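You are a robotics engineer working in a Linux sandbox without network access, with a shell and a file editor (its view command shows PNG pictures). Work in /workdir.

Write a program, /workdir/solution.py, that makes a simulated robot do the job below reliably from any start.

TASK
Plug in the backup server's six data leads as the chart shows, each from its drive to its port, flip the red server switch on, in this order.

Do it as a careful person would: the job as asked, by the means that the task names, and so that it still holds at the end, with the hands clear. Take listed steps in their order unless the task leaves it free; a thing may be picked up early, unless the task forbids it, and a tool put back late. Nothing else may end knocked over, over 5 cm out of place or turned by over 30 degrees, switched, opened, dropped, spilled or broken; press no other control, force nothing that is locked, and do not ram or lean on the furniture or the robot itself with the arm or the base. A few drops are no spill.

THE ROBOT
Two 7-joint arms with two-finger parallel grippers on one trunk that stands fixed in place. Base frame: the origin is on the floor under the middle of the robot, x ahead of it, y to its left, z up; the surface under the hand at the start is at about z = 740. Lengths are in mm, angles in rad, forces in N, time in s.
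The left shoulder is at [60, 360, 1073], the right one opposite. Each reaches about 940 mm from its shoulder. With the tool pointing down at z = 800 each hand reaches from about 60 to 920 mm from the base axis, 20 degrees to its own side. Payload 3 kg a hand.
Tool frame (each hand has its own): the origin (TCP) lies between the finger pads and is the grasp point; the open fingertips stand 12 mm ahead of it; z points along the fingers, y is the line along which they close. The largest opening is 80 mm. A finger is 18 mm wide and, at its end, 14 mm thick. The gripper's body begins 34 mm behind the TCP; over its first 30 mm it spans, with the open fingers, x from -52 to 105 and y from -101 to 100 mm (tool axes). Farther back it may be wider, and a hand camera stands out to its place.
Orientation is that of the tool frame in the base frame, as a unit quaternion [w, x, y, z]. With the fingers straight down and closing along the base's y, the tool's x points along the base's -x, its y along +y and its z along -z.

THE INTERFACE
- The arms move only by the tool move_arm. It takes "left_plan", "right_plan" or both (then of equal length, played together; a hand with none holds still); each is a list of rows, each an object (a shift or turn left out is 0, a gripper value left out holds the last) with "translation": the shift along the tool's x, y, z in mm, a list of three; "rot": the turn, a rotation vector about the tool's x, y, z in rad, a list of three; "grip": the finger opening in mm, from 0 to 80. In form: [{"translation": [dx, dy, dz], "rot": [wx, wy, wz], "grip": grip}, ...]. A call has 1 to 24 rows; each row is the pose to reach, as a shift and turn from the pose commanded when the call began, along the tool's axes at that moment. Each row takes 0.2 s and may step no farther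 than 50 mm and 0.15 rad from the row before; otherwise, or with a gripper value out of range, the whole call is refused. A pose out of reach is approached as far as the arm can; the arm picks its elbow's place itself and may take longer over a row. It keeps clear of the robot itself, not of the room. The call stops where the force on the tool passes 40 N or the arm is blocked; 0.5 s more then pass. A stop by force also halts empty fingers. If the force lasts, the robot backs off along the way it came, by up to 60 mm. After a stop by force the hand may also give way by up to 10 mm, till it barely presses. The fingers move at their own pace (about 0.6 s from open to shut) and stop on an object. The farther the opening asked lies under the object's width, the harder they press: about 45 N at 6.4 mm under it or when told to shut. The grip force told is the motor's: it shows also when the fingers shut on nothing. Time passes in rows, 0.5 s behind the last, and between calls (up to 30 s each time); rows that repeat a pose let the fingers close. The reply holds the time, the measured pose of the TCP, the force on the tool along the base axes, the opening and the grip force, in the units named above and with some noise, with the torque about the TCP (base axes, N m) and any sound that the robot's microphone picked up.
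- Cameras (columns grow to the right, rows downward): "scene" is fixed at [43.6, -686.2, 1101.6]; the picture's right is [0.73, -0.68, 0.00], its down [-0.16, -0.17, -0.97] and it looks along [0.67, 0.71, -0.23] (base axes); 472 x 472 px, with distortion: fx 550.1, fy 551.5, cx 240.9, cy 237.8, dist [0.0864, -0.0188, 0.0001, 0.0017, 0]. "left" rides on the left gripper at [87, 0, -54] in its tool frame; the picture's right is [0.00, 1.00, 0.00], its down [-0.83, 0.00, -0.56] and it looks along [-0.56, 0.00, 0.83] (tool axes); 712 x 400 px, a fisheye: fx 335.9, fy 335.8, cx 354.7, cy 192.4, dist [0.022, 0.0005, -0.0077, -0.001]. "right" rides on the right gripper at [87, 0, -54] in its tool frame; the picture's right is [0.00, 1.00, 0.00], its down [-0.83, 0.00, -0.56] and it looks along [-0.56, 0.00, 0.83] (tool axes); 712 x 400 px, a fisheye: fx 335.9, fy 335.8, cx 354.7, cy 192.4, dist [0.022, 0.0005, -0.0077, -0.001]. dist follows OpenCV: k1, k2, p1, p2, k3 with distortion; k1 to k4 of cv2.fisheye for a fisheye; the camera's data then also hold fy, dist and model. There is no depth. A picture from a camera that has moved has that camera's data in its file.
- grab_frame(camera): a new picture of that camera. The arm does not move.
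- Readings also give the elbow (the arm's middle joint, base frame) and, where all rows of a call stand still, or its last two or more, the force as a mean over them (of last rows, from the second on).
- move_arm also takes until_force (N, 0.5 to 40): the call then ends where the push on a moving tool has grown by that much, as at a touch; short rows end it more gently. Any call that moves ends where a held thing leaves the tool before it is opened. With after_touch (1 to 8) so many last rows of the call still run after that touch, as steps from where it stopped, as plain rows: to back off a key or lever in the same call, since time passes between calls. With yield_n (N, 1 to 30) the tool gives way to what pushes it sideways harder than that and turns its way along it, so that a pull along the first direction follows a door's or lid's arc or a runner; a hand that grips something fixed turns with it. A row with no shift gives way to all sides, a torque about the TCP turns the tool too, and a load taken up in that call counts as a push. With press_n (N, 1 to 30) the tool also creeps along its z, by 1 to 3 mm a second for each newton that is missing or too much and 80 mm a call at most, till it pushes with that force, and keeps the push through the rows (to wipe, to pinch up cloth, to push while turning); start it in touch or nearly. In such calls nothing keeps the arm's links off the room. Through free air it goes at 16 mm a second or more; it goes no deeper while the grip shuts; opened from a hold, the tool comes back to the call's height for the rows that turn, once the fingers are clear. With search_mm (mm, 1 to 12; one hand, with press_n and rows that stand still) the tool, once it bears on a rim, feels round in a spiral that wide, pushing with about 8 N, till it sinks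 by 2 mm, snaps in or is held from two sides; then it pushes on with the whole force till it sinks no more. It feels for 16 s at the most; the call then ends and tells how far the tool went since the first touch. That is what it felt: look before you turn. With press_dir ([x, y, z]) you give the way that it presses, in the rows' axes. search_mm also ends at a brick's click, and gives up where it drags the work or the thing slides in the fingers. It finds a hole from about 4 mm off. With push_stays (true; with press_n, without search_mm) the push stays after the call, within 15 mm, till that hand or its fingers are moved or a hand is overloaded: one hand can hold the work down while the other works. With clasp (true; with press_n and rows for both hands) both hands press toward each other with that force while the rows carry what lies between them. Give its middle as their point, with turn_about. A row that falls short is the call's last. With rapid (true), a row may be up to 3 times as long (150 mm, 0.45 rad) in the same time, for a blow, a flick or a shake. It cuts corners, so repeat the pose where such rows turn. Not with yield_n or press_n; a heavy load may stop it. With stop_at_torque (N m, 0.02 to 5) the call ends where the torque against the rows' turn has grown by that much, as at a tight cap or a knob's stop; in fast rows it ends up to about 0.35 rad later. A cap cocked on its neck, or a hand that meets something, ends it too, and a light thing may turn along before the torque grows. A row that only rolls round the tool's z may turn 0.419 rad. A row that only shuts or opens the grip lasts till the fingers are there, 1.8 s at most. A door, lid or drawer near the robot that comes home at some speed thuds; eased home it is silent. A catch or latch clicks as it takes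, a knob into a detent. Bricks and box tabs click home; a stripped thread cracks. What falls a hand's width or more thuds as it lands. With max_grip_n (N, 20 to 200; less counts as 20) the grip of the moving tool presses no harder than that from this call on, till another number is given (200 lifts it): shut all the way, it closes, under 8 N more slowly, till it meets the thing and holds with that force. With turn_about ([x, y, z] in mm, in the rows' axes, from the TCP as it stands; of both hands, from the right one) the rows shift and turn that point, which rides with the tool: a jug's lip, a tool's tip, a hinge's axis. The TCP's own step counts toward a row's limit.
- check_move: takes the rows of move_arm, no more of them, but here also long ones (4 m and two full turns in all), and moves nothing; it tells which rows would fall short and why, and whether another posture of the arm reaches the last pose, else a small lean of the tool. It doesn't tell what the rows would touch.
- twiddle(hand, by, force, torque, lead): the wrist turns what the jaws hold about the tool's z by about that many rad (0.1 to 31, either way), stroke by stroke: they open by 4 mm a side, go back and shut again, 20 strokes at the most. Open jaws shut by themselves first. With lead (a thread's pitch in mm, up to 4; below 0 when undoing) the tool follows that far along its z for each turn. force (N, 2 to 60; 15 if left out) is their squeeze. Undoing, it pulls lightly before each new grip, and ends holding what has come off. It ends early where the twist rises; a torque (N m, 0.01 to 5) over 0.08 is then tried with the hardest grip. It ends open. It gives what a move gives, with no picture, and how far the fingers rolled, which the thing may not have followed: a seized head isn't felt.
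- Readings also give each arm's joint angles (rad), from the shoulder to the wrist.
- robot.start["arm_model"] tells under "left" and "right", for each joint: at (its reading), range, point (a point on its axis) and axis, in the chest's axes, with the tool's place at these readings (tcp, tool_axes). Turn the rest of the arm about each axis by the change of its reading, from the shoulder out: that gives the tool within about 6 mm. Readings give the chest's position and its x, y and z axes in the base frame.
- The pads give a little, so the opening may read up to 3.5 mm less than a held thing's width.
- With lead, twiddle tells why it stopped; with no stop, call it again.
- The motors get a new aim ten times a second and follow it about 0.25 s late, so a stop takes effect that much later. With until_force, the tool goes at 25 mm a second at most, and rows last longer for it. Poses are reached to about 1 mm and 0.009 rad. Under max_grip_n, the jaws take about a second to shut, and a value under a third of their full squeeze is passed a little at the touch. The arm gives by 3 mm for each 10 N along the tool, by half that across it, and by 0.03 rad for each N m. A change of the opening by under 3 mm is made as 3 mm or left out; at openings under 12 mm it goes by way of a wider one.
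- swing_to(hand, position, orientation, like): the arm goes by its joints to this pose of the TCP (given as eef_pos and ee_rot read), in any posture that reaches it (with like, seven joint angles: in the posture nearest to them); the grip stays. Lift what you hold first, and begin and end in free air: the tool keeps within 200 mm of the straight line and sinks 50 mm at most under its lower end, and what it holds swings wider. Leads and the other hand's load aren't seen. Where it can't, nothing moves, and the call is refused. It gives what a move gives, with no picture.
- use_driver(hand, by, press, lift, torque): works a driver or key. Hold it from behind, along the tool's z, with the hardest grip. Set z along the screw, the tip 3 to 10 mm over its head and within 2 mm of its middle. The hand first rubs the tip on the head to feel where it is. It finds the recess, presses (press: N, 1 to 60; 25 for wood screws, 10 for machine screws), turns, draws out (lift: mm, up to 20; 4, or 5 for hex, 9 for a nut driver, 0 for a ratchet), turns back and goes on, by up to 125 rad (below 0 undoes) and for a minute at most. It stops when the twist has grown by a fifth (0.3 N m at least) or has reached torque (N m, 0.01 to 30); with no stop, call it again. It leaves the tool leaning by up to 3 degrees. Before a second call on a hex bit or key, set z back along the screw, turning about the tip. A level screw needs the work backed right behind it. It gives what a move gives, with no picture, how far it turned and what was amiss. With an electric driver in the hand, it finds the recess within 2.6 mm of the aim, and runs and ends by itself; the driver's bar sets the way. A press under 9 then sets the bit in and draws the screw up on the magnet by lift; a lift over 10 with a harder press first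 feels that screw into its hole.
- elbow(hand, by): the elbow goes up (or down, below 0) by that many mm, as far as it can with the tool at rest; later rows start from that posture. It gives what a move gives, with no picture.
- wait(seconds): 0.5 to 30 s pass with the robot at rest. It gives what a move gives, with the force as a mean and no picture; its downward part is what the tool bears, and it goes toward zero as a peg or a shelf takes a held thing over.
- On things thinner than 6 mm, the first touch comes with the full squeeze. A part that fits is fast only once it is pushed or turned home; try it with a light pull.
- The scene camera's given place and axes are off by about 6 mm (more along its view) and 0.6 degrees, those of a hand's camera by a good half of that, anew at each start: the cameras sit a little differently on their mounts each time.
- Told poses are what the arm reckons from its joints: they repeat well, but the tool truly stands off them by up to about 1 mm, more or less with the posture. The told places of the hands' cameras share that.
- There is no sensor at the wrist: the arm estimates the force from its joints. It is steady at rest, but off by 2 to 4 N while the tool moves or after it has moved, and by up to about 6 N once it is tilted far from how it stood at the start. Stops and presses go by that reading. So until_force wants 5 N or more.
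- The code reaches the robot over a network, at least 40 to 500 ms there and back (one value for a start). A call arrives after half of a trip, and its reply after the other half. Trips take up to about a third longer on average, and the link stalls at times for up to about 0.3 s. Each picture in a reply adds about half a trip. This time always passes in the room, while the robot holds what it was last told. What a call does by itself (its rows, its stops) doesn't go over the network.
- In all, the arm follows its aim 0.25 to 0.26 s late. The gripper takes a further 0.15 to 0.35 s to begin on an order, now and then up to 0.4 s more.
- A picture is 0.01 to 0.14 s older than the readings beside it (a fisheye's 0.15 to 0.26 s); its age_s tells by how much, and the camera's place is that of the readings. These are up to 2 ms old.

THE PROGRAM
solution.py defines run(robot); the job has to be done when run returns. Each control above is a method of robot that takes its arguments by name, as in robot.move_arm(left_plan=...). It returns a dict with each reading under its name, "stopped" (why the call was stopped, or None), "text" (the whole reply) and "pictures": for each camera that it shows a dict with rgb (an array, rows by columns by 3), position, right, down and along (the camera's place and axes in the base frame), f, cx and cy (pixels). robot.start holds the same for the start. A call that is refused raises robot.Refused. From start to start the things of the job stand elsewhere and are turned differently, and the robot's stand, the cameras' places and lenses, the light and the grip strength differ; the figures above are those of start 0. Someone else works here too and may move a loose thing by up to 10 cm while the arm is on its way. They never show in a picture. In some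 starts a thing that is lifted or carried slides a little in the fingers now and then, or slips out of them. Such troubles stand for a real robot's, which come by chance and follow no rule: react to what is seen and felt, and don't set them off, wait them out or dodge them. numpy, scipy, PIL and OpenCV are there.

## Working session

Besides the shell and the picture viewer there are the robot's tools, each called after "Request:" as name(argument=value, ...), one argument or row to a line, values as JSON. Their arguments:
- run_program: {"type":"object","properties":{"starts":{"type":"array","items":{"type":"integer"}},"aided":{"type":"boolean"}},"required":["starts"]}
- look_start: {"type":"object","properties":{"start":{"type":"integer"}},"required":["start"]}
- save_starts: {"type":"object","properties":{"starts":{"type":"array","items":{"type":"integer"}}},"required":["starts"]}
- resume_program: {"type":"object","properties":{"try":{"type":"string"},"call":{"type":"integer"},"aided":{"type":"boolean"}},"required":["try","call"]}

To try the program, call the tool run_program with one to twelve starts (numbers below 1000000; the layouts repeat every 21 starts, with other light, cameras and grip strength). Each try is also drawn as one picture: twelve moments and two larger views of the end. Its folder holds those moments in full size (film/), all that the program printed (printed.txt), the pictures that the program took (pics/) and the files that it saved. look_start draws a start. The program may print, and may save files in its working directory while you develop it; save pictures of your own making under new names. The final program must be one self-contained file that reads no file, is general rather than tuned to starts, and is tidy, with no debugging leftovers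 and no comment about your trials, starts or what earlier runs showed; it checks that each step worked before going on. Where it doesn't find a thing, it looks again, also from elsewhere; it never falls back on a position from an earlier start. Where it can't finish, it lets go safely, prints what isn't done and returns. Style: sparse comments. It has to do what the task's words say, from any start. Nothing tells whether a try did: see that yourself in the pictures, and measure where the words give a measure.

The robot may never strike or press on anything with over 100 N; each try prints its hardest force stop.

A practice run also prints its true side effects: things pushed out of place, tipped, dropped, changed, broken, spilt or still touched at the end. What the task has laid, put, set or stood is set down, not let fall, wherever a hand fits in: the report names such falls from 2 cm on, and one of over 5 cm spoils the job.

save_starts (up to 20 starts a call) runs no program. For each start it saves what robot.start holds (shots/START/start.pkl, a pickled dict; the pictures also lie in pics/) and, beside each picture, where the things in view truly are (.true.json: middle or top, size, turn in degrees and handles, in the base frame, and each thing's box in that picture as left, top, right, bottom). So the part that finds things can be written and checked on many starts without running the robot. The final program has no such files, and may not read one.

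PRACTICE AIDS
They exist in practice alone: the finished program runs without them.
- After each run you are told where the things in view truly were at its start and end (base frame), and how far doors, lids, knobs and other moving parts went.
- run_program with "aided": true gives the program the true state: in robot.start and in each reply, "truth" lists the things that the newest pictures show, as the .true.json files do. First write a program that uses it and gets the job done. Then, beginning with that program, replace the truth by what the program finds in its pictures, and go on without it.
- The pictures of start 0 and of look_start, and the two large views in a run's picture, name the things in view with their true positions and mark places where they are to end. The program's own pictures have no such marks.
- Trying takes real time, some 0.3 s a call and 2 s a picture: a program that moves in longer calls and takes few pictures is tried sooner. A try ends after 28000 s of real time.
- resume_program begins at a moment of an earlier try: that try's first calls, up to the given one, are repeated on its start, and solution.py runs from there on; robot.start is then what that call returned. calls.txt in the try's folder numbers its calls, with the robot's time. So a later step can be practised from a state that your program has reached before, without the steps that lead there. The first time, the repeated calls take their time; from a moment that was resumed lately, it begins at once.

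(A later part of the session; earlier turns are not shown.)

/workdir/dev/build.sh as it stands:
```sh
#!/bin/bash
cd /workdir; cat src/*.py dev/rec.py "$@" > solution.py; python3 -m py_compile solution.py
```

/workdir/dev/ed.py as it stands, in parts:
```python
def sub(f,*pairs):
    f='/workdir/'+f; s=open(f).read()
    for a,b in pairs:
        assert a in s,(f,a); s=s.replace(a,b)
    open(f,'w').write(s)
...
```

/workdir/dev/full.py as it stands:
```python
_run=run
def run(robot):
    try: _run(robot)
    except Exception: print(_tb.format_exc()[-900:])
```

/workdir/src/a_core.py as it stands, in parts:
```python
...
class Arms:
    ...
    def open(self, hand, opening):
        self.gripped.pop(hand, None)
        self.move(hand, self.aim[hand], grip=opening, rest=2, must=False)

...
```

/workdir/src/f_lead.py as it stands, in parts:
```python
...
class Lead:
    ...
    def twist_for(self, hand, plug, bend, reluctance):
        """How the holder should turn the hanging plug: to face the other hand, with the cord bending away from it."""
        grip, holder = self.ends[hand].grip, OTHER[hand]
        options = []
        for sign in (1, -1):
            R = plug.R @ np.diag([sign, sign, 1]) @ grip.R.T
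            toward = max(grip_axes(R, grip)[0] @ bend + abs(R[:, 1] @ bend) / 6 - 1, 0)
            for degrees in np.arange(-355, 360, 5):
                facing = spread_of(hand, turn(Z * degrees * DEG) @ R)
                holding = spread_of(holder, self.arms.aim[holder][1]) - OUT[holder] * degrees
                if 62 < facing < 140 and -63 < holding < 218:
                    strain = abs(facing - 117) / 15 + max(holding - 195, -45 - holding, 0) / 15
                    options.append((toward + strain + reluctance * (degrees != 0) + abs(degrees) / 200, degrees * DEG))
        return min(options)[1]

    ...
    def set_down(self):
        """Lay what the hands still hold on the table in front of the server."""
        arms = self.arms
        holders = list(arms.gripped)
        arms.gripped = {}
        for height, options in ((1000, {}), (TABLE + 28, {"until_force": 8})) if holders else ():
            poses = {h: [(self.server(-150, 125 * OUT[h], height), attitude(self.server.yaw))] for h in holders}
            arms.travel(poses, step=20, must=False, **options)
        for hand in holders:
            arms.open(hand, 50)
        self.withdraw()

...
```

```bash
cd /workdir && cat src/e_room.py src/d_room.py && cat dev/rec.py
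```

```text
class Room:
    """The robot with what it knows of the server and the chart."""

    def __init__(self, robot):
        self.arms = Arms(robot)
        self.server = self.chart = None
        self.bias = {}

    def park(self, *hands):
        """Take empty hands up to their own sides, with the elbows upright."""
        for hand in hands:
            y = np.clip(OUT[hand] * self.server.origin[1] + 350, 350, 460) if self.server else 350
            self.arms.swing(hand, (np.array([470.0, y * OUT[hand], 1070.0]), attitude(0, -8 * DEG)))

    def clearance(self, pose):
        to_shelf = SHELF - abs(Frame(*pose)(HAND_POINTS)[:, 1]).max()
        return min(gap(pose, self.server, SERVER_BOXES), gap(pose, self.chart, CHART_BOXES), to_shelf)

    def view_from(self, hand, eye, target, straight=True):
        pose = self.arms.facing(hand, eye, target)
        if straight:
            self.arms.move(hand, pose, rest=2, must=False)
        else:
            self.arms.swing(hand, pose, rest=0)
        return self.arms.look(hand)

    def survey(self):
        """Find the server and the chart, calibrate the cameras on the labels, and read the chart."""
        arms = self.arms
        server = spot_server([arms.look(h) for h in HANDS])
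        self.park(*HANDS)
        for hand, y in (("left", 100), ("right", -150), ("right", 0)):
            if server is None:
                server = spot_server([self.view_from(hand, np.array([430, y, 1120]), np.array([600, y, TABLE]))])
                self.park(hand)
        if server is None:
            raise Setback("the server was not found")
        views, boards = [], []
        for hand in HANDS:
            o = OUT[hand]
            for eye, target in (((50, 250 * o, 940), (80, 60 * o, 820)), ((0, 60 * o, 1000), (110, 40 * o, 840)),
                                ((-150, 40 * o, 860), (0, 20 * o, 795)), ((-170, 20 * o, 960), (40, 0, 800))):
                views.append(self.view_from(hand, *server(eye, target)))
                if len(views) < 3:
                    server = align_server(views, server)
            boards.append(self.view_from(hand, *server((-110, 70 * o, 1020), (300, 70 * o, 975))))
            self.park(hand)
        self.server, arms.error, share = calibrate(views, align_server(views, server, 5))
        if share < 0.1:
            raise Setback("the server's labels were not found")
        labels = views[2:4] + views[6:]
        for hand in HANDS * 2:
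            view = boards.pop(0).correct(arms.error[hand])
            self.chart = find_chart(view, self.server) or self.chart
            rows = self.chart and read_chart(view, self.chart, labels, self.server)
            if rows:
                return rows
            middle = self.chart(0, 0, 125) if self.chart else self.server(300, 200 * OUT[hand], 975)
            boards.append(self.view_from(hand, middle + [-390, 0, 70], middle))
            self.park(hand)
        raise Setback("the chart could not be read")

    def follow(self, views):
        """Keep up with the server, which a taut lead can drag along."""
        server, count = refit_server(views, self.server, 5)
        for rough in (self.server, spot_server(views) or self.server):
            other, more = refit_server(views, align_server(views, rough), 5)
            if more > 1.3 * count + 15:
                server, count = other, more
        server.origin[2] = self.server.origin[2]
        if count > 50 and np.linalg.norm(server(*PORTS, *DRIVES) - self.server(*PORTS, *DRIVES), axis=1).max() > 5:
            self.server.origin, self.server.R = server.origin, server.R
        return count > 50

    def overview(self, *hands):
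        """Pictures that between them show every socket."""
        views = []
        for hand in hands:
            o = OUT[hand]
            for eye, target in (((-170, 70 * o, 920), (30, 40 * o, 810)), ((-110, 190 * o, 980), (60, 40 * o, 820)),
                                ((-70, 90 * o, 1060), (110, 50 * o, 850))):
                views.append(self.view_from(hand, *self.server(eye, target)))
            self.park(hand)
        if not self.follow(views):
            raise Setback("the server is no longer seen")
        return views

    @contextmanager
    def tilted(self, hand, side):
        """Hold the server's front a little off the table, pinched by a side wall of its case."""
        arms, R = self.arms, attitude(self.server.yaw)
        p = self.server(WALL * [1, side, 1]) + 12 * Z
        arms.swing(hand, (p + 240 * Z, R), grip=12)
        arms.move(hand, (p + 20 * Z, R), step=35, rest=1)
        arms.move(hand, (p, R), step=3, until_force=8, must=False)
        arms.move(hand, arms.aim[hand], grip=0, rest=2)
        try:
            arms.move(hand, (p + [4, 0, 25], attitude(self.server.yaw, -4 * DEG)), step=2, rest=2, must=False)
            yield
        finally:
            arms.move(hand, (p - 3 * Z, R), step=2, rest=2, must=False)
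            arms.open(hand, 12)

    def lamp_lit(self, hand):
        view = self.arms.look(hand)
        lamp, housing = sample(view.rgb[..., 1].astype(float), view.project(self.server(LAMP, LAMP + 9 * Y)))
        return lamp > housing + 80

    def switch_on(self):
        """Press the rocker's raised end with the fingertips' edge; tells whether the server came on."""
        arms, hand, R = self.arms, "right", attitude(self.server.yaw, 15 * DEG)
        on, since = False, len(arms.sounds)
        for back, force in ((0, 15), (1.5, 25), (-1.5, 35)):
            touch = self.server(ROCKER + back * X) - 12 * R[:, 2] - 9 * R[:, 0]
            arms.move(hand, (touch + 90 * Z + 40 * R[:, 0], R), (touch + 4 * Z, R), step=25, grip=0, rest=2)
            arms.move(hand, (touch - (5 + force / 4) * Z, R), step=2, rest=2, until_force=force, must=False)
            arms.move(hand, (touch + 60 * Z, R), step=15, rest=2)
            on = self.lamp_lit(hand)
            if on:
                break
        self.park(hand)
        return on or arms.heard("click", since)
HAND_BOXES = [((-9, -30, -34), (9, 30, 12)), ((-20, -101, -100), (20, 101, -34)), ((-53, -21, -89), (-25, 21, -47)),
              ((77, -21, -79), (109, 21, -47)), ((-55, -55, -320), (55, 55, -100))]
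HAND_POINTS = np.vstack([lattice(*[np.linspace(a, b, (b - a) // 10 + 2) for a, b in zip(*box)]) for box in HAND_BOXES])
FINGER_BOXES = [((-12, -80, -60), (12, 80, 14))]
CHART_BOXES = [((0, -215, -120), (20, 215, 280))]
SHELF = 670.0
LEAN = 48 * DEG


def gap(pose, frame, boxes):
    """How far a hand in this pose stays from the boxes."""
    points = frame.local(Frame(*pose)(HAND_POINTS))
    return min(np.linalg.norm(points - np.clip(points, low, high), axis=1).min() for low, high in boxes)


def hidden(eye, places, frame, boxes):
    """Which places lie in or behind the boxes."""
    eye = frame.local(eye)
    rays = frame.local(places) - eye + 1e-6
    covered = False
    for low, high in boxes:
        a, b = (low - eye - 3) / rays, (high - eye + 3) / rays
        covered = covered | (np.minimum(a, b).max(-1).clip(0) < np.maximum(a, b).min(-1).clip(None, 1))
    return covered


def grip_frame(wide, lean):
    """Where a plug sits in the tool's frame when it is gripped by its width, or else by its thickness."""
    axis, near = np.array([np.sin(lean), 0, np.cos(lean)]), np.array([np.cos(lean), 0, -np.sin(lean)])
    return Frame(7.5 * axis - 5 * near, np.array([Y, -near, axis] if wide else [near, Y, axis]).T)


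def lean_of(grip):
    return np.arctan2(grip.R[0, 2], grip.R[2, 2])


def grip_axes(R, grip):
    """For a tool with these axes: the ways from its plug toward the camera, across the fingers, and toward the tip."""
    return (R @ turn(Y * lean_of(grip))).T


def tool_for(plug, grip, heading=0.0):
    """The hand's pose that has a plug in this grip; of the two, the one nearer to the heading."""
    both = [plug.R @ np.diag([s, s, 1]) @ grip.R.T for s in (1, -1)]
    R = min(both, key=lambda R: abs(wrap(heading_of(R) - heading)))
    return plug.origin - R @ grip.origin, R
import pickle as _pk, time as _time, traceback as _tb
np.set_printoptions(precision=1,suppress=True,linewidth=200)
_n=[0]; TAG=['']; TRUTH=[None]; COL=['']; LAST=[None]
CAP=[2400]
_log=open('log.txt','w',buffering=1)
def note(*a): _log.write('   # '+' '.join(map(str,a))+'\n')
def _look(self,hand):
    r=self.robot.grab_frame(camera=hand); p=dict(r['pictures'][hand]); v=View(p,hand).correct(self.error[hand])
    p['rgb']=cv2.imencode('.png',v.rgb)[1]; _n[0]+=1; TRUTH[0]=v.truth=r.get('truth'); v.name=f'{_n[0]:03d}{hand[0]}_{COL[0][:1]}{TAG[0]}'
    L=LAST[0]; held={h:(f.origin,f.R) for h,f in L.held.items()} if L else {}
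    _pk.dump(dict(pic=p,hand=hand,error=self.error[hand],truth=v.truth,poses={h:self.pose(h) for h in HANDS},widths={h:self.width(h) for h in HANDS},time=self.read['time'],colour=COL[0],held=held,spot=L.spot if L else None,wide={h:e.wide for h,e in L.ends.items()} if L else None),open(v.name+'.pk','wb'))
    return v
Arms.look=_look
def things(name): return [t for t in TRUTH[0] or [] if t['name']==name]
def versus(plug):
    ts=things(COL[0]+' plug')
    if not ts: return 'no truth'
    c=plug(0.5*Z); t=min(ts,key=lambda t:np.linalg.norm(t['centre']-c)); w=plug.R[:,0]
    return f"d{(c-t['centre']).round(1)} yaw{wrap(np.arctan2(w[1],w[0])-t['yaw']*DEG,np.pi)/DEG:.0f} tilt{np.arccos(np.clip(-plug.R[2,2],-1,1))/DEG:.0f}/{t['tilt']}"
_call=Arms.call; _calls=[0]
def _logged(self,name,**a):
    if self.read['time']>CAP[0]: raise KeyError('dev cap')
    try: return _call(self,name,**a)
    finally:
        r=self.read; hs=[h for h in HANDS if h+'_plan' in a or a.get('hand')==h]
        extra=[l for l in r['text'].split('\n') if not l.startswith(('left_','right_','chest','time','left joints','right joints'))]
        for h in hs or ['']:
            if h:
                p,R=self.pose(h)
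                _log.write(f"{r['time']:6.1f} {COL[0][:1]}{TAG[0]} {name[:4]} {h[0]} p{p.round().astype(int)} hd{heading_of(R)/DEG:.0f} ln{np.arccos(np.clip(-R[2,2],-1,1))/DEG:.0f} w{self.width(h)} F{np.round(r[h+'_wrist_force']).astype(int)} el{np.round(r[h+'_elbow']).astype(int)} q{np.round(r[h+'_joint angles'],1)} {' | '.join(extra)}\n")
            else: _log.write(f"{r['time']:6.1f} {TAG[0]} {name} {' | '.join(extra)}\n")
Arms.call=_logged
def _tagged(cls,name):
    f=getattr(cls,name)
    def g(self,*a,**k):
        old=TAG[0]; TAG[0]=name
        if cls is Lead: COL[0]=self.colour; LAST[0]=self
        if name=='leave' and a[0]==self.driver and not self.drive.wide:
            self.arms.look(self.porter); cv2.imwrite(f'{_n[0]:03d}_scene.png',self.arms.robot.grab_frame(camera='scene')['pictures']['scene']['rgb'][...,::-1])
        if name=='connect': note('LEAD',self.colour)
        try:
            r=f(self,*a,**k)
            if name=='hanging': note('HANG',_n[0],(r[0].origin-self.spot).round(),versus(r[0]),'bend',r[1].round())
            if name=='inspect':
                h=a[0]; off=self.ends[h].grip.inner(self.held[h]); note('HELD',_n[0],h,'off',off.origin.round(1),'lean',round(np.arctan2(self.held[h].R[0,2],self.held[h].R[2,2])/DEG),'w',self.arms.width(h),self.ready(h),versus(self.arms.tool_of(r).carry(self.held[h])))
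            if name=='twist_for': note('TWIST',round(r/DEG))
            if name=='between_fingers': note('AROUND',_n[0],'moved',(grip_axes(self.arms.aim[a[0]][1],self.ends[a[0]].grip)@(r.origin-a[1].origin)).round(1),versus(r))
            if name=='press': note('PRESS',a[0],{x:round(y,2) for x,y in k.items()},r,'depth',round(self.depth(a[0]),1))
            if name=='on_table': note('TABLE',_n[0],[(round(float(s),2),p.origin[:2].round().tolist(),versus(p)) for s,p in r[:3]])
            if name=='port_offset': note('PORT',r.round(1))
            if name=='shown': note('SHOWN',self.colour,a[0].socket,r)
            if name=='survey':
                _pk.dump(dict(server=(self.server.origin,self.server.R),chart=(self.chart.origin,self.chart.R),error=self.arms.error,mount=self.arms.mount,rows=r),open('state.pk','wb'))
            return r
        except Setback as e:
            if not hasattr(e,'seen'): e.seen=1; note('SETBACK',name,e)
            raise
        finally: TAG[0]=old
    setattr(cls,name,g)
for _name in [n for n in 'on_table search pick draw_out hoist hanging twist_for between_fingers catch inspect let_hang to_drive to_port press port_offset insert rise leave withdraw unplug shown set_down connect'.split() if hasattr(Lead,n)]: _tagged(Lead,_name)
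for _name in [n for n in 'survey switch_on overview'.split() if hasattr(Room,n)]: _tagged(Room,_name)
_fit=fit_plug; SH=[None]
_hp=hanging_plug
def hanging_plug(*a):
    r=_hp(*a); note('shares',r[1].round(2).tolist(),versus(r[0])); return r
_reach=Arms.reaches
def _reaches(self,hand,*poses):
    r=_reach(self,hand,*poses)
    if not r: note('REACH',r,hand,poses[-1][0].round(),self.robot.check_move(**{hand+'_plan':self.rows(hand,poses)})['text'][:400].replace('\n',' | '))
    _calls[0]+=1
    return r
Arms.reaches=_reaches
_follow=Room.follow
def follow(self,views):
    old=Frame(self.server.origin.copy(),self.server.R.copy()); s,n=refit_server(views,old,5); r=_follow(self,views)
    note('FOLLOW',_n[0],'n',n,'d',(s(DRIVES[2])-old(DRIVES[2])).round(1),(s(PORTS[2])-old(PORTS[2])).round(1),'yaw',round((s.yaw-old.yaw)/DEG,2),'MOVED %s'%(self.server.origin-old.origin).round(1) if (self.server.origin!=old.origin).any() else ''); return r
Room.follow=follow
def restore(robot,run,shot=None,row=None):
    """dev: rebuild the state of an earlier try"""
    d=_pk.load(open(f'/workdir/runs/{run}/state.pk','rb'))
    arms=Arms.__new__(Arms); arms.robot=robot; arms.read=robot.start; arms.aim={h:arms.pose(h) for h in HANDS}; arms.error=d['error']; arms.mount=d['mount']; arms.sounds=[]
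    arms.gripped={h:arms.width(h) for h in HANDS if 1<arms.width(h)<19}
    room=Room.__new__(Room); room.arms=arms; room.server=Frame(*d['server']); room.chart=Frame(*d['chart']); room.rows=d['rows']
    _pk.dump(d,open('state.pk','wb'))
    if shot is None: return room,None
    import glob; s=_pk.load(open(glob.glob(f'/workdir/runs/{run}/{shot:03d}*.pk')[0],'rb'))
    lead=Lead(room,*[r for r in d['rows'] if r[0]==s['colour']][0]); lead.held={h:Frame(*f) for h,f in s['held'].items()}; LAST[0]=lead; COL[0]=lead.colour
    return room,lead
```

```bash
cd /workdir && cp -r src dev/src_033 && python3 - <<'E'
exec(open('dev/ed.py').read())
sub('src/f_lead.py',("if 62 < facing < 140","if 68 < facing < 140"),('{"until_force": 8})) if holders','{"until_force": 11})) if holders'))
E
dev/build.sh dev/full.py && nproc && free -g && df -h /workdir | tail -1 && ls runs | tail -8
```

```text
2
               total        used        free      shared  buff/cache   available
Mem:               3           0           3           0           0           3
Swap:              0           0           0
/dev/vda        252G  7.4G   74G  10% /
030_start10
030_start13
031_start10
031_start13
032_start10
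032_start13
033_start10
033_start13
```

Request:
run_program(
  starts=[9,13,0,3,4,6],
  aided=true,
)

```text
start 9: the program ran to its end; ended at 2103 s after 1389 calls; force stops 2, the hardest at 40 N; side effects: none; picture: runs/034_start9/film.png
truly, at the start (base frame, mm): red data lead middle [595.0, 103.0, 743.0]; red plug middle [488.0, 120.0, 746.0], turned -89.0 degrees; red plug middle [489.0, 72.0, 746.0], turned -89.0 degrees; yellow data lead middle [572.0, -307.0, 743.0]; yellow plug middle [483.0, -261.0, 746.0], turned -59.0 degrees; yellow plug middle [508.0, -302.0, 746.0], turned -59.0 degrees; green data lead middle [723.0, 321.0, 743.0]; green plug middle [625.0, 369.0, 746.0], turned -104.0 degrees; green plug middle [614.0, 322.0, 746.0], turned -104.0 degrees; blue data lead middle [724.0, -519.0, 743.0]; blue plug middle [624.0, -476.0, 746.0], turned -101.0 degrees; blue plug middle [615.0, -523.0, 746.0], turned -101.0 degrees; white data lead middle [635.0, 247.0, 743.0]; white plug middle [526.0, 234.0, 746.0], turned -71.0 degrees; white plug middle [542.0, 189.0, 746.0], turned -71.0 degrees; purple data lead middle [742.0, -316.0, 743.0]
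truly, at the end (base frame, mm): red data lead middle [753.0, -75.0, 888.0]; red plug middle [814.0, -14.0, 870.0], turned 165.0 degrees; red plug middle [671.0, -20.0, 792.0], turned 166.0 degrees; yellow data lead middle [406.0, -452.0, 744.0]; yellow plug middle [477.0, -414.0, 746.0], turned -152.0 degrees; yellow plug middle [484.0, -491.0, 746.0], turned -146.0 degrees; green data lead middle [733.0, -77.0, 845.0]; green plug middle [680.0, 20.0, 792.0], turned 164.0 degrees; green plug middle [795.0, -92.0, 870.0], turned -16.0 degrees; blue data lead middle [717.0, -114.0, 847.0]; blue plug middle [632.0, -174.0, 792.0], turned 168.0 degrees; blue plug middle [785.0, -130.0, 870.0], turned -13.0 degrees; white data lead middle [755.0, -78.0, 880.0]; white plug middle [661.0, -58.0, 792.0], turned 168.0 degrees; white plug middle [775.0, -169.0, 870.0], turned -13.0 degrees; purple data lead middle [709.0, -195.0, 839.0]
Not done: the yellow lead is not plugged in: the hanging yellow plug was missed.
Not done: the switch was left off.

start 13: the program ran to its end; ended at 1181 s after 733 calls; force stops 19, the hardest at 46 N; side effects: nas tipped; nas was pushed out of place; picture: runs/034_start13/film.png
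truly, at the start (base frame, mm): red data lead middle [602.0, 91.0, 743.0]; red plug middle [519.0, 163.0, 746.0], turned -119.0 degrees; red plug middle [496.0, 121.0, 746.0], turned -119.0 degrees; yellow data lead middle [623.0, -396.0, 743.0]; yellow plug middle [518.0, -366.0, 746.0], turned -93.0 degrees; yellow plug middle [515.0, -414.0, 746.0], turned -93.0 degrees; green data lead middle [537.0, 353.0, 743.0]; green plug middle [433.0, 321.0, 746.0], turned -60.0 degrees; green plug middle [456.0, 279.0, 746.0], turned -60.0 degrees; blue data lead middle [739.0, -629.0, 743.0]; blue plug middle [670.0, -543.0, 746.0], turned -128.0 degrees; blue plug middle [640.0, -581.0, 746.0], turned -128.0 degrees; white data lead middle [718.0, 298.0, 743.0]; white plug middle [609.0, 287.0, 746.0], turned -72.0 degrees; white plug middle [624.0, 242.0, 746.0], turned -72.0 degrees; purple data lead middle [578.0, -228.0, 743.0]
truly, at the end (base frame, mm): red data lead middle [604.0, -167.0, 744.0]; red plug middle [527.0, -165.0, 748.0], turned -34.0 degrees; red plug middle [522.0, -122.0, 747.0], turned -123.0 degrees; white data lead middle [718.0, 298.0, 743.0]; purple data lead middle [613.0, -214.0, 748.0]; purple plug middle [512.0, -191.0, 750.0], turned -75.0 degrees; purple plug middle [572.0, -128.0, 757.0], turned -140.0 degrees; backup server middle [621.0, 102.0, 871.0], turned -44.0 degrees; wiring chart middle [975.0, -106.0, 924.0], turned -94.0 degrees
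Not done: a swing ended early: stopped (left hand): the held thing left the tool; the commanded pose is now the measured one. The leads may be incomplete, and the server is not known to be on.

start 0: the program ran to its end; ended at 1156 s after 776 calls; force stops 1, the hardest at 40 N; side effects: none; picture: runs/034_start0/film.png
truly, at the start (base frame, mm): red data lead middle [552.0, 209.0, 743.0]; red plug middle [449.0, 239.0, 746.0], turned -98.0 degrees; red plug middle [442.0, 192.0, 746.0], turned -98.0 degrees; yellow data lead middle [603.0, -272.0, 743.0]; yellow plug middle [510.0, -216.0, 746.0], turned -112.0 degrees; yellow plug middle [493.0, -261.0, 746.0], turned -112.0 degrees; green data lead middle [682.0, 455.0, 744.0]; green plug middle [603.0, 533.0, 746.0], turned -125.0 degrees; green plug middle [587.0, 499.0, 746.0], turned -128.0 degrees; blue data lead middle [778.0, -306.0, 743.0]; blue plug middle [669.0, -317.0, 746.0], turned -71.0 degrees; blue plug middle [684.0, -363.0, 746.0], turned -71.0 degrees; white data lead middle [703.0, 378.0, 744.0]; white plug middle [597.0, 381.0, 746.0], turned -78.0 degrees; white plug middle [597.0, 341.0, 746.0], turned -84.0 degrees; purple data lead middle [582.0, -53.0, 743.0]
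truly, at the end (base frame, mm): red data lead middle [726.0, 58.0, 891.0]; red plug middle [778.0, 132.0, 870.0], turned 178.0 degrees; red plug middle [639.0, 94.0, 792.0], turned 179.0 degrees; yellow data lead middle [741.0, 11.0, 876.0]; yellow plug middle [777.0, 92.0, 870.0], turned 178.0 degrees; yellow plug middle [638.0, 14.0, 792.0], turned -1.0 degrees; green data lead middle [710.0, 71.0, 840.0]; green plug middle [640.0, 134.0, 792.0], turned 177.0 degrees; green plug middle [776.0, 52.0, 870.0], turned 178.0 degrees; blue data lead middle [695.0, 27.0, 867.0]; blue plug middle [637.0, -66.0, 792.0], turned 1.0 degrees; blue plug middle [776.0, 12.0, 870.0], turned 1.0 degrees; white data lead middle [731.0, 57.0, 892.0]; white plug middle [639.0, 54.0, 792.0], turned -180.0 degrees; white plug middle [776.0, -28.0, 870.0], turned 0.0 degrees; purple data lead middle [715.0, 2.0, 905.0]
All six leads are plugged in, and the server is on.

start 3: the program ran to its end; ended at 1142 s after 752 calls; force stops 1, the hardest at 40 N; side effects: none; picture: runs/034_start3/film.png
truly, at the start (base frame, mm): red data lead middle [543.0, 94.0, 743.0]; red plug middle [435.0, 85.0, 746.0], turned -76.0 degrees; red plug middle [447.0, 39.0, 746.0], turned -76.0 degrees; yellow data lead middle [739.0, -409.0, 743.0]; yellow plug middle [636.0, -372.0, 746.0], turned -97.0 degrees; yellow plug middle [630.0, -420.0, 746.0], turned -97.0 degrees; green data lead middle [670.0, 424.0, 743.0]; green plug middle [570.0, 379.0, 746.0], turned -53.0 degrees; green plug middle [599.0, 341.0, 746.0], turned -53.0 degrees; blue data lead middle [517.0, -428.0, 743.0]; blue plug middle [413.0, -462.0, 746.0], turned -59.0 degrees; blue plug middle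 [438.0, -503.0, 746.0], turned -59.0 degrees; white data lead middle [725.0, 249.0, 743.0]; white plug middle [616.0, 250.0, 746.0], turned -78.0 degrees; white plug middle [625.0, 204.0, 746.0], turned -78.0 degrees; purple data lead middle [546.0, -273.0, 743.0]
truly, at the end (base frame, mm): red data lead middle [700.0, -61.0, 892.0]; red plug middle [760.0, 12.0, 870.0], turned 176.0 degrees; red plug middle [620.0, -22.0, 792.0], turned 177.0 degrees; yellow data lead middle [729.0, -98.0, 864.0]; yellow plug middle [618.0, -102.0, 792.0], turned 178.0 degrees; yellow plug middle [758.0, -28.0, 870.0], turned -4.0 degrees; green data lead middle [693.0, -51.0, 829.0]; green plug middle [756.0, -68.0, 870.0], turned 176.0 degrees; green plug middle [622.0, 18.0, 792.0], turned -4.0 degrees; blue data lead middle [696.0, -105.0, 858.0]; blue plug middle [755.0, -108.0, 870.0], turned 179.0 degrees; blue plug middle [613.0, -182.0, 792.0], turned -1.0 degrees; white data lead middle [714.0, -69.0, 897.0]; white plug middle [619.0, -62.0, 792.0], turned 179.0 degrees; white plug middle [753.0, -148.0, 870.0], turned -1.0 degrees; purple data lead middle [696.0, -157.0, 853.0]
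truly, parts that move: red server switch turns from 0 (shut) to 26 (open) degrees: -0 at the start, -0 to -0 on the way, -0 at the end
All six leads are plugged in, and the server is on.

start 4: the program ran to its end; ended at 2402 s after 1297 calls; force stops 2, the hardest at 49 N; side effects: nas white lead b is still touched; picture: runs/034_start4/film.png
truly, at the start (base frame, mm): red data lead middle [636.0, 187.0, 743.0]; red plug middle [528.0, 171.0, 746.0], turned -69.0 degrees; red plug middle [545.0, 126.0, 746.0], turned -69.0 degrees; yellow data lead middle [726.0, -405.0, 743.0]; yellow plug middle [620.0, -381.0, 746.0], turned -90.0 degrees; yellow plug middle [619.0, -429.0, 746.0], turned -90.0 degrees; green data lead middle [696.0, 282.0, 743.0]; green plug middle [611.0, 351.0, 746.0], turned -117.0 degrees; green plug middle [590.0, 309.0, 746.0], turned -117.0 degrees; blue data lead middle [643.0, -471.0, 743.0]; blue plug middle [540.0, -427.0, 746.0], turned -95.0 degrees; blue plug middle [536.0, -475.0, 746.0], turned -95.0 degrees; white data lead middle [718.0, 146.0, 743.0]; white plug middle [611.0, 165.0, 746.0], turned -88.0 degrees; white plug middle [613.0, 117.0, 746.0], turned -87.0 degrees; purple data lead middle [830.0, -330.0, 743.0]
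truly, at the end (base frame, mm): red data lead middle [687.0, -201.0, 864.0]; red plug middle [615.0, -124.0, 792.0], turned 140.0 degrees; red plug middle [748.0, -177.0, 870.0], turned -40.0 degrees; yellow data lead middle [636.0, -239.0, 874.0]; yellow plug middle [566.0, -187.0, 792.0], turned 143.0 degrees; yellow plug middle [723.0, -208.0, 870.0], turned -39.0 degrees; green data lead middle [653.0, -207.0, 855.0]; green plug middle [699.0, -240.0, 870.0], turned -39.0 degrees; green plug middle [639.0, -92.0, 792.0], turned -38.0 degrees; blue data lead middle [613.0, -239.0, 842.0]; blue plug middle [517.0, -251.0, 792.0], turned -36.0 degrees; blue plug middle [675.0, -272.0, 870.0], turned -38.0 degrees; white data lead middle [373.0, 10.0, 1130.0]; white plug middle [381.0, 3.0, 947.0], turned -29.0 degrees; white plug middle [399.0, 65.0, 1276.0], turned 180.0 degrees; purple data lead middle [828.0, -332.0, 743.0]
truly, parts that move: red server switch turns from 0 (shut) to 26 (open) degrees: -0 at the start, -0 to -0 on the way, -0 at the end
tion.py", line 1096, in circle
    return [self.room.view_from(hand, eye, self.spot + 10 * Z, straight=False) for eye in eyes]
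            ~~~~~~~~~~~~~~~~~~~^^^^^^^^^^^^^^^^^^^^^^^^^^^^^^^^^^^^^^^^^^^^^^^
  File "solution.py", line 805, in view_from
    self.arms.swing(hand, pose, rest=0)
    ~~~~~~~~~~~~~~~^^^^^^^^^^^^^^^^^^^^
  File "solution.py", line 283, in swing
    self.move(hand, pose, must=False, **options)
    ~~~~~~~~~^^^^^^^^^^^^^^^^^^^^^^^^^^^^^^^^^^^
  File "solution.py", line 266, in move
    return self.travel({hand: list(poses)}, **options)
           ~~~~~~~~~~~^^^^^^^^^^^^^^^^^^^^^^^^^^^^^^^^
  File "solution.py", line 251, in travel
    arrived = self.call("move_arm", **plans, **options)
  File "solution.py", line 1473, in _logged
    if self.read['time']>CAP[0]: raise KeyError('dev cap')
                                 ^^^^^^^^^^^^^^^^^^^^^^^^^
KeyError: 'dev cap'

start 6: the program ran to its end; ended at 1183 s after 802 calls; force stops 0; side effects: none; picture: runs/034_start6/film.png
truly, at the start (base frame, mm): red data lead middle [630.0, 116.0, 743.0]; red plug middle [524.0, 141.0, 746.0], turned -91.0 degrees; red plug middle [523.0, 93.0, 746.0], turned -91.0 degrees; yellow data lead middle [589.0, -316.0, 743.0]; yellow plug middle [480.0, -307.0, 746.0], turned -82.0 degrees; yellow plug middle [487.0, -355.0, 746.0], turned -82.0 degrees; green data lead middle [655.0, 270.0, 743.0]; green plug middle [577.0, 347.0, 746.0], turned -122.0 degrees; green plug middle [552.0, 306.0, 746.0], turned -122.0 degrees; blue data lead middle [554.0, -415.0, 743.0]; blue plug middle [445.0, -425.0, 746.0], turned -72.0 degrees; blue plug middle [460.0, -471.0, 746.0], turned -72.0 degrees; white data lead middle [587.0, 282.0, 746.0]; white plug middle [475.0, 274.0, 746.0], turned -53.0 degrees; white plug middle [504.0, 236.0, 746.0], turned -53.0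 degrees; purple data lead middle [744.0, -313.0, 743.0]
truly, at the end (base frame, mm): red data lead middle [644.0, -69.0, 879.0]; red plug middle [690.0, 3.0, 870.0], turned -174.0 degrees; red plug middle [557.0, -52.0, 792.0], turned 6.0 degrees; yellow data lead middle [668.0, -124.0, 877.0]; yellow plug middle [695.0, -37.0, 870.0], turned -175.0 degrees; yellow plug middle [567.0, -131.0, 792.0], turned 4.0 degrees; green data lead middle [630.0, -87.0, 851.0]; green plug middle [698.0, -77.0, 870.0], turned -174.0 degrees; green plug middle [553.0, -12.0, 792.0], turned 4.0 degrees; blue data lead middle [621.0, -111.0, 865.0]; blue plug middle [575.0, -211.0, 792.0], turned 8.0 degrees; blue plug middle [702.0, -116.0, 870.0], turned 6.0 degrees; white data lead middle [654.0, -83.0, 899.0]; white plug middle [562.0, -92.0, 792.0], turned 6.0 degrees; white plug middle [707.0, -156.0, 870.0], turned 6.0 degrees; purple data lead middle [651.0, -135.0, 884.0]
All six leads are plugged in, and the server is on.
```

```bash
cd /workdir && for s in 9 13 4 0 3 6; do echo "== $s"; grep -E "# (LEAD|SETBACK|SHOWN.*False)|MOVED|leant|would meet|heard: (pop|thud)" runs/034_start$s/log.txt | cut -c1-230 | head -70; done
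```

```text
== 9
   # LEAD green
   # LEAD blue
   # SETBACK insert the plug slipped out of the left hand
 419.9 bunplug move r p[ 783 -135  908] hd76 ln50 w16.3 F[-2  0  2] el[ 342 -396 1233] q[-0.3  0.8  0.6  1.6  0.7  0.6 -1.8] heard: pop | stops so far: 1, the hardest at 40 N
   # LEAD yellow
   # SETBACK catch the hanging yellow plug was missed
   # SETBACK catch the hanging yellow plug was missed
   # SETBACK catch the hanging yellow plug was missed
   # SETBACK catch the hanging yellow plug was missed
   # SETBACK catch the hanging yellow plug was missed
   # SETBACK catch the hanging yellow plug was missed
 866.1 yset_down move l p[ 509   76 1062] hd-33 ln5 w50.2 F[1 1 1] el[ 112  317 1393] q[-0.1 -0.1  0.6  2.2  0.1  1.  -0.1] heard: thud | stops so far: 2, the hardest at 40 N
   # LEAD red
   # LEAD white
   # SETBACK pick the white plug was not taken
   # LEAD purple
   # LEAD yellow
   # SETBACK pick the yellow plug was not taken
   # SETBACK catch the hanging yellow plug was missed
   # SETBACK catch the hanging yellow plug was missed
   # SETBACK catch the hanging yellow plug was missed
   # SETBACK catch the hanging yellow plug was missed
   # SETBACK catch the hanging yellow plug was missed
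2083.8 yrise swin r p[ 470 -428 1070] hd-0 ln8 w50.4 F[-2 -1  1] el[  40 -355 1399] q[-0.2 -0.3  0.   2.4 -0.   1.2 -0.2] heard: thud | stops so far: 2, the hardest at 40 N
== 13
   # LEAD green
   # LEAD blue
   # LEAD yellow
   # LEAD red
   # SETBACK draw_out the red lead is stuck under the server
   # SETBACK hanging a swing ended early: stopped (left hand): the force on the tool passed its limit at 40 N (the readings are from after the stop); the commanded pose is now the measured one
   # SETBACK hanging a swing ended early: stopped (left hand): the force on the tool passed its limit at 40 N (the readings are from after the stop); the commanded pose is now the measured one
   # SETBACK hanging a swing ended early: stopped (left hand): the force on the tool passed its limit at 40 N (the readings are from after the stop); the commanded pose is now the measured one
   # SETBACK hanging a swing ended early: stopped (left hand): the force on the tool passed its limit at 40 N (the readings are from after the stop); the commanded pose is now the measured one
   # SETBACK hanging a swing ended early: stopped (left hand): the force on the tool passed its limit at 40 N (the readings are from after the stop); the commanded pose is now the measured one
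   # LEAD white
   # SETBACK pick a move ended early: stopped in row 4 (left hand): the force on the tool passed its limit at 40 N (the readings are from after the stop); the commanded pose is now the measured one
   # SETBACK pick a move ended early: stopped in row 4 (left hand): the force on the tool passed its limit at 46 N (the readings are from after the stop); the commanded pose is now the measured one
   # SETBACK pick a move ended early: stopped in row 5 (left hand): the force on the tool passed its limit at 40 N (the readings are from after the stop); the commanded pose is now the measured one
   # SETBACK pick a move ended early: stopped in row 4 (left hand): the force on the tool passed its limit at 40 N (the readings are from after the stop); the commanded pose is now the measured one
   # SETBACK pick a move ended early: stopped in row 5 (left hand): the force on the tool passed its limit at 40 N (the readings are from after the stop); the commanded pose is now the measured one
   # SETBACK pick a move ended early: stopped in row 5 (left hand): the force on the tool passed its limit at 40 N (the readings are from after the stop); the commanded pose is now the measured one
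   # LEAD purple
   # SETBACK hanging a swing ended early: stopped (left hand): the force on the tool passed its limit at 40 N (the readings are from after the stop); the commanded pose is now the measured one
   # SETBACK hanging a swing ended early: stopped (left hand): the force on the tool passed its limit at 40 N (the readings are from after the stop); the commanded pose is now the measured one
   # SETBACK hanging a swing ended early: stopped (left hand): the force on the tool passed its limit at 40 N (the readings are from after the stop); the commanded pose is now the measured one
   # SETBACK hanging a swing ended early: stopped (left hand): the force on the tool passed its limit at 40 N (the readings are from after the stop); the commanded pose is now the measured one
   # SETBACK hanging a swing ended early: stopped (left hand): the force on the tool passed its limit at 40 N (the readings are from after the stop); the commanded pose is now the measured one
   # SETBACK hanging a swing ended early: stopped (left hand): the force on the tool passed its limit at 40 N (the readings are from after the stop); the commanded pose is now the measured one
   # SETBACK overview a swing ended early: stopped (left hand): the held thing left the tool; the commanded pose is now the measured one
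== 4
   # LEAD green
   # LEAD blue
   # LEAD yellow
   # SETBACK insert the plug slipped out of the right hand
 610.9 yoverview move l p[527 -15 912] hd-20 ln27 w30.1 F[2 0 4] el[ 210  277 1351] q[ 0.4  0.3  0.2  2.3 -0.9  0.2  1.1] heard: pop
   # FOLLOW 93 n 84 d [0.4 0.4 1.6] [ 0.1 -1.3  1.6] yaw 0.72 MOVED [ -5.4 -89.1   0. ]
   # SHOWN yellow [137.9  60.  858. ] False
   # SETBACK pick a move ended early: stopped in row 4 (left hand): the force on the tool passed its limit at 49 N (the readings are from after the stop); the commanded pose is now the measured one
 721.4 ysearch swin r p[ 470 -460 1070] hd-0 ln8 w0.0 F[0 0 0] el[  47 -357 1399] q[-0.2 -0.3  0.   2.4 -0.   1.2 -0.2] heard: thud | stops so far: 1, the hardest at 49 N
   # SETBACK to_drive a move ended early: out of reach
   # SETBACK to_drive a move ended early: out of reach
   # SETBACK to_drive a move ended early: out of reach
   # SETBACK to_drive a move ended early: out of reach
   # LEAD red
   # FOLLOW 154 n 270 d [-6.  -4.1 -0.6] [-2.7  0.3 -0.6] yaw -2.29 MOVED [-3.3  0.8  0. ]
   # LEAD white
   # SETBACK to_drive a move ended early: out of reach
   # SETBACK to_drive a move ended early: out of reach
   # SETBACK to_drive a move ended early: out of reach
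   # SETBACK to_drive a move ended early: out of reach
   # SETBACK to_drive a move ended early: out of reach
   # SETBACK to_drive a move ended early: out of reach
   # LEAD purple
   # SETBACK search no purple plug was found within reach
   # SETBACK search no purple plug was found within reach
   # SETBACK search no purple plug was found within reach
   # SETBACK search no purple plug was found within reach
   # SETBACK search no purple plug was found within reach
   # SETBACK search no purple plug was found within reach
   # SHOWN green [137.9  20.  858. ] False
   # LEAD green
1866.1 gunplug move r p[634 -88 830] hd-38 ln47 w11.2 F[-3 -1 -2] el[ 159  -86 1221] q[ 1.5  0.9 -0.9  2.  -0.3  0.3  1.8] heard: pop | stops so far: 1, the hardest at 49 N
1871.9 ghoist move r p[ 580  -89 1250] hd26 ln24 w11.2 F[-2 -1 -1] el[  59 -280 1390] q[ 2.6  0.3 -2.2  1.9  0.3  1.  -0.2] heard: pop | stops so far: 1, the hardest at 49 N
   # LEAD yellow
   # SETBACK pick the yellow plug was not taken
   # LEAD white
== 0
   # LEAD green
   # LEAD blue
   # LEAD yellow
   # LEAD red
   # LEAD white
   # LEAD purple
== 3
   # LEAD green
   # LEAD blue
   # LEAD yellow
   # LEAD red
   # LEAD white
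   # LEAD purple
== 6
   # LEAD green
   # LEAD blue
   # LEAD yellow
   # LEAD red
   # LEAD white
   # LEAD purple
```

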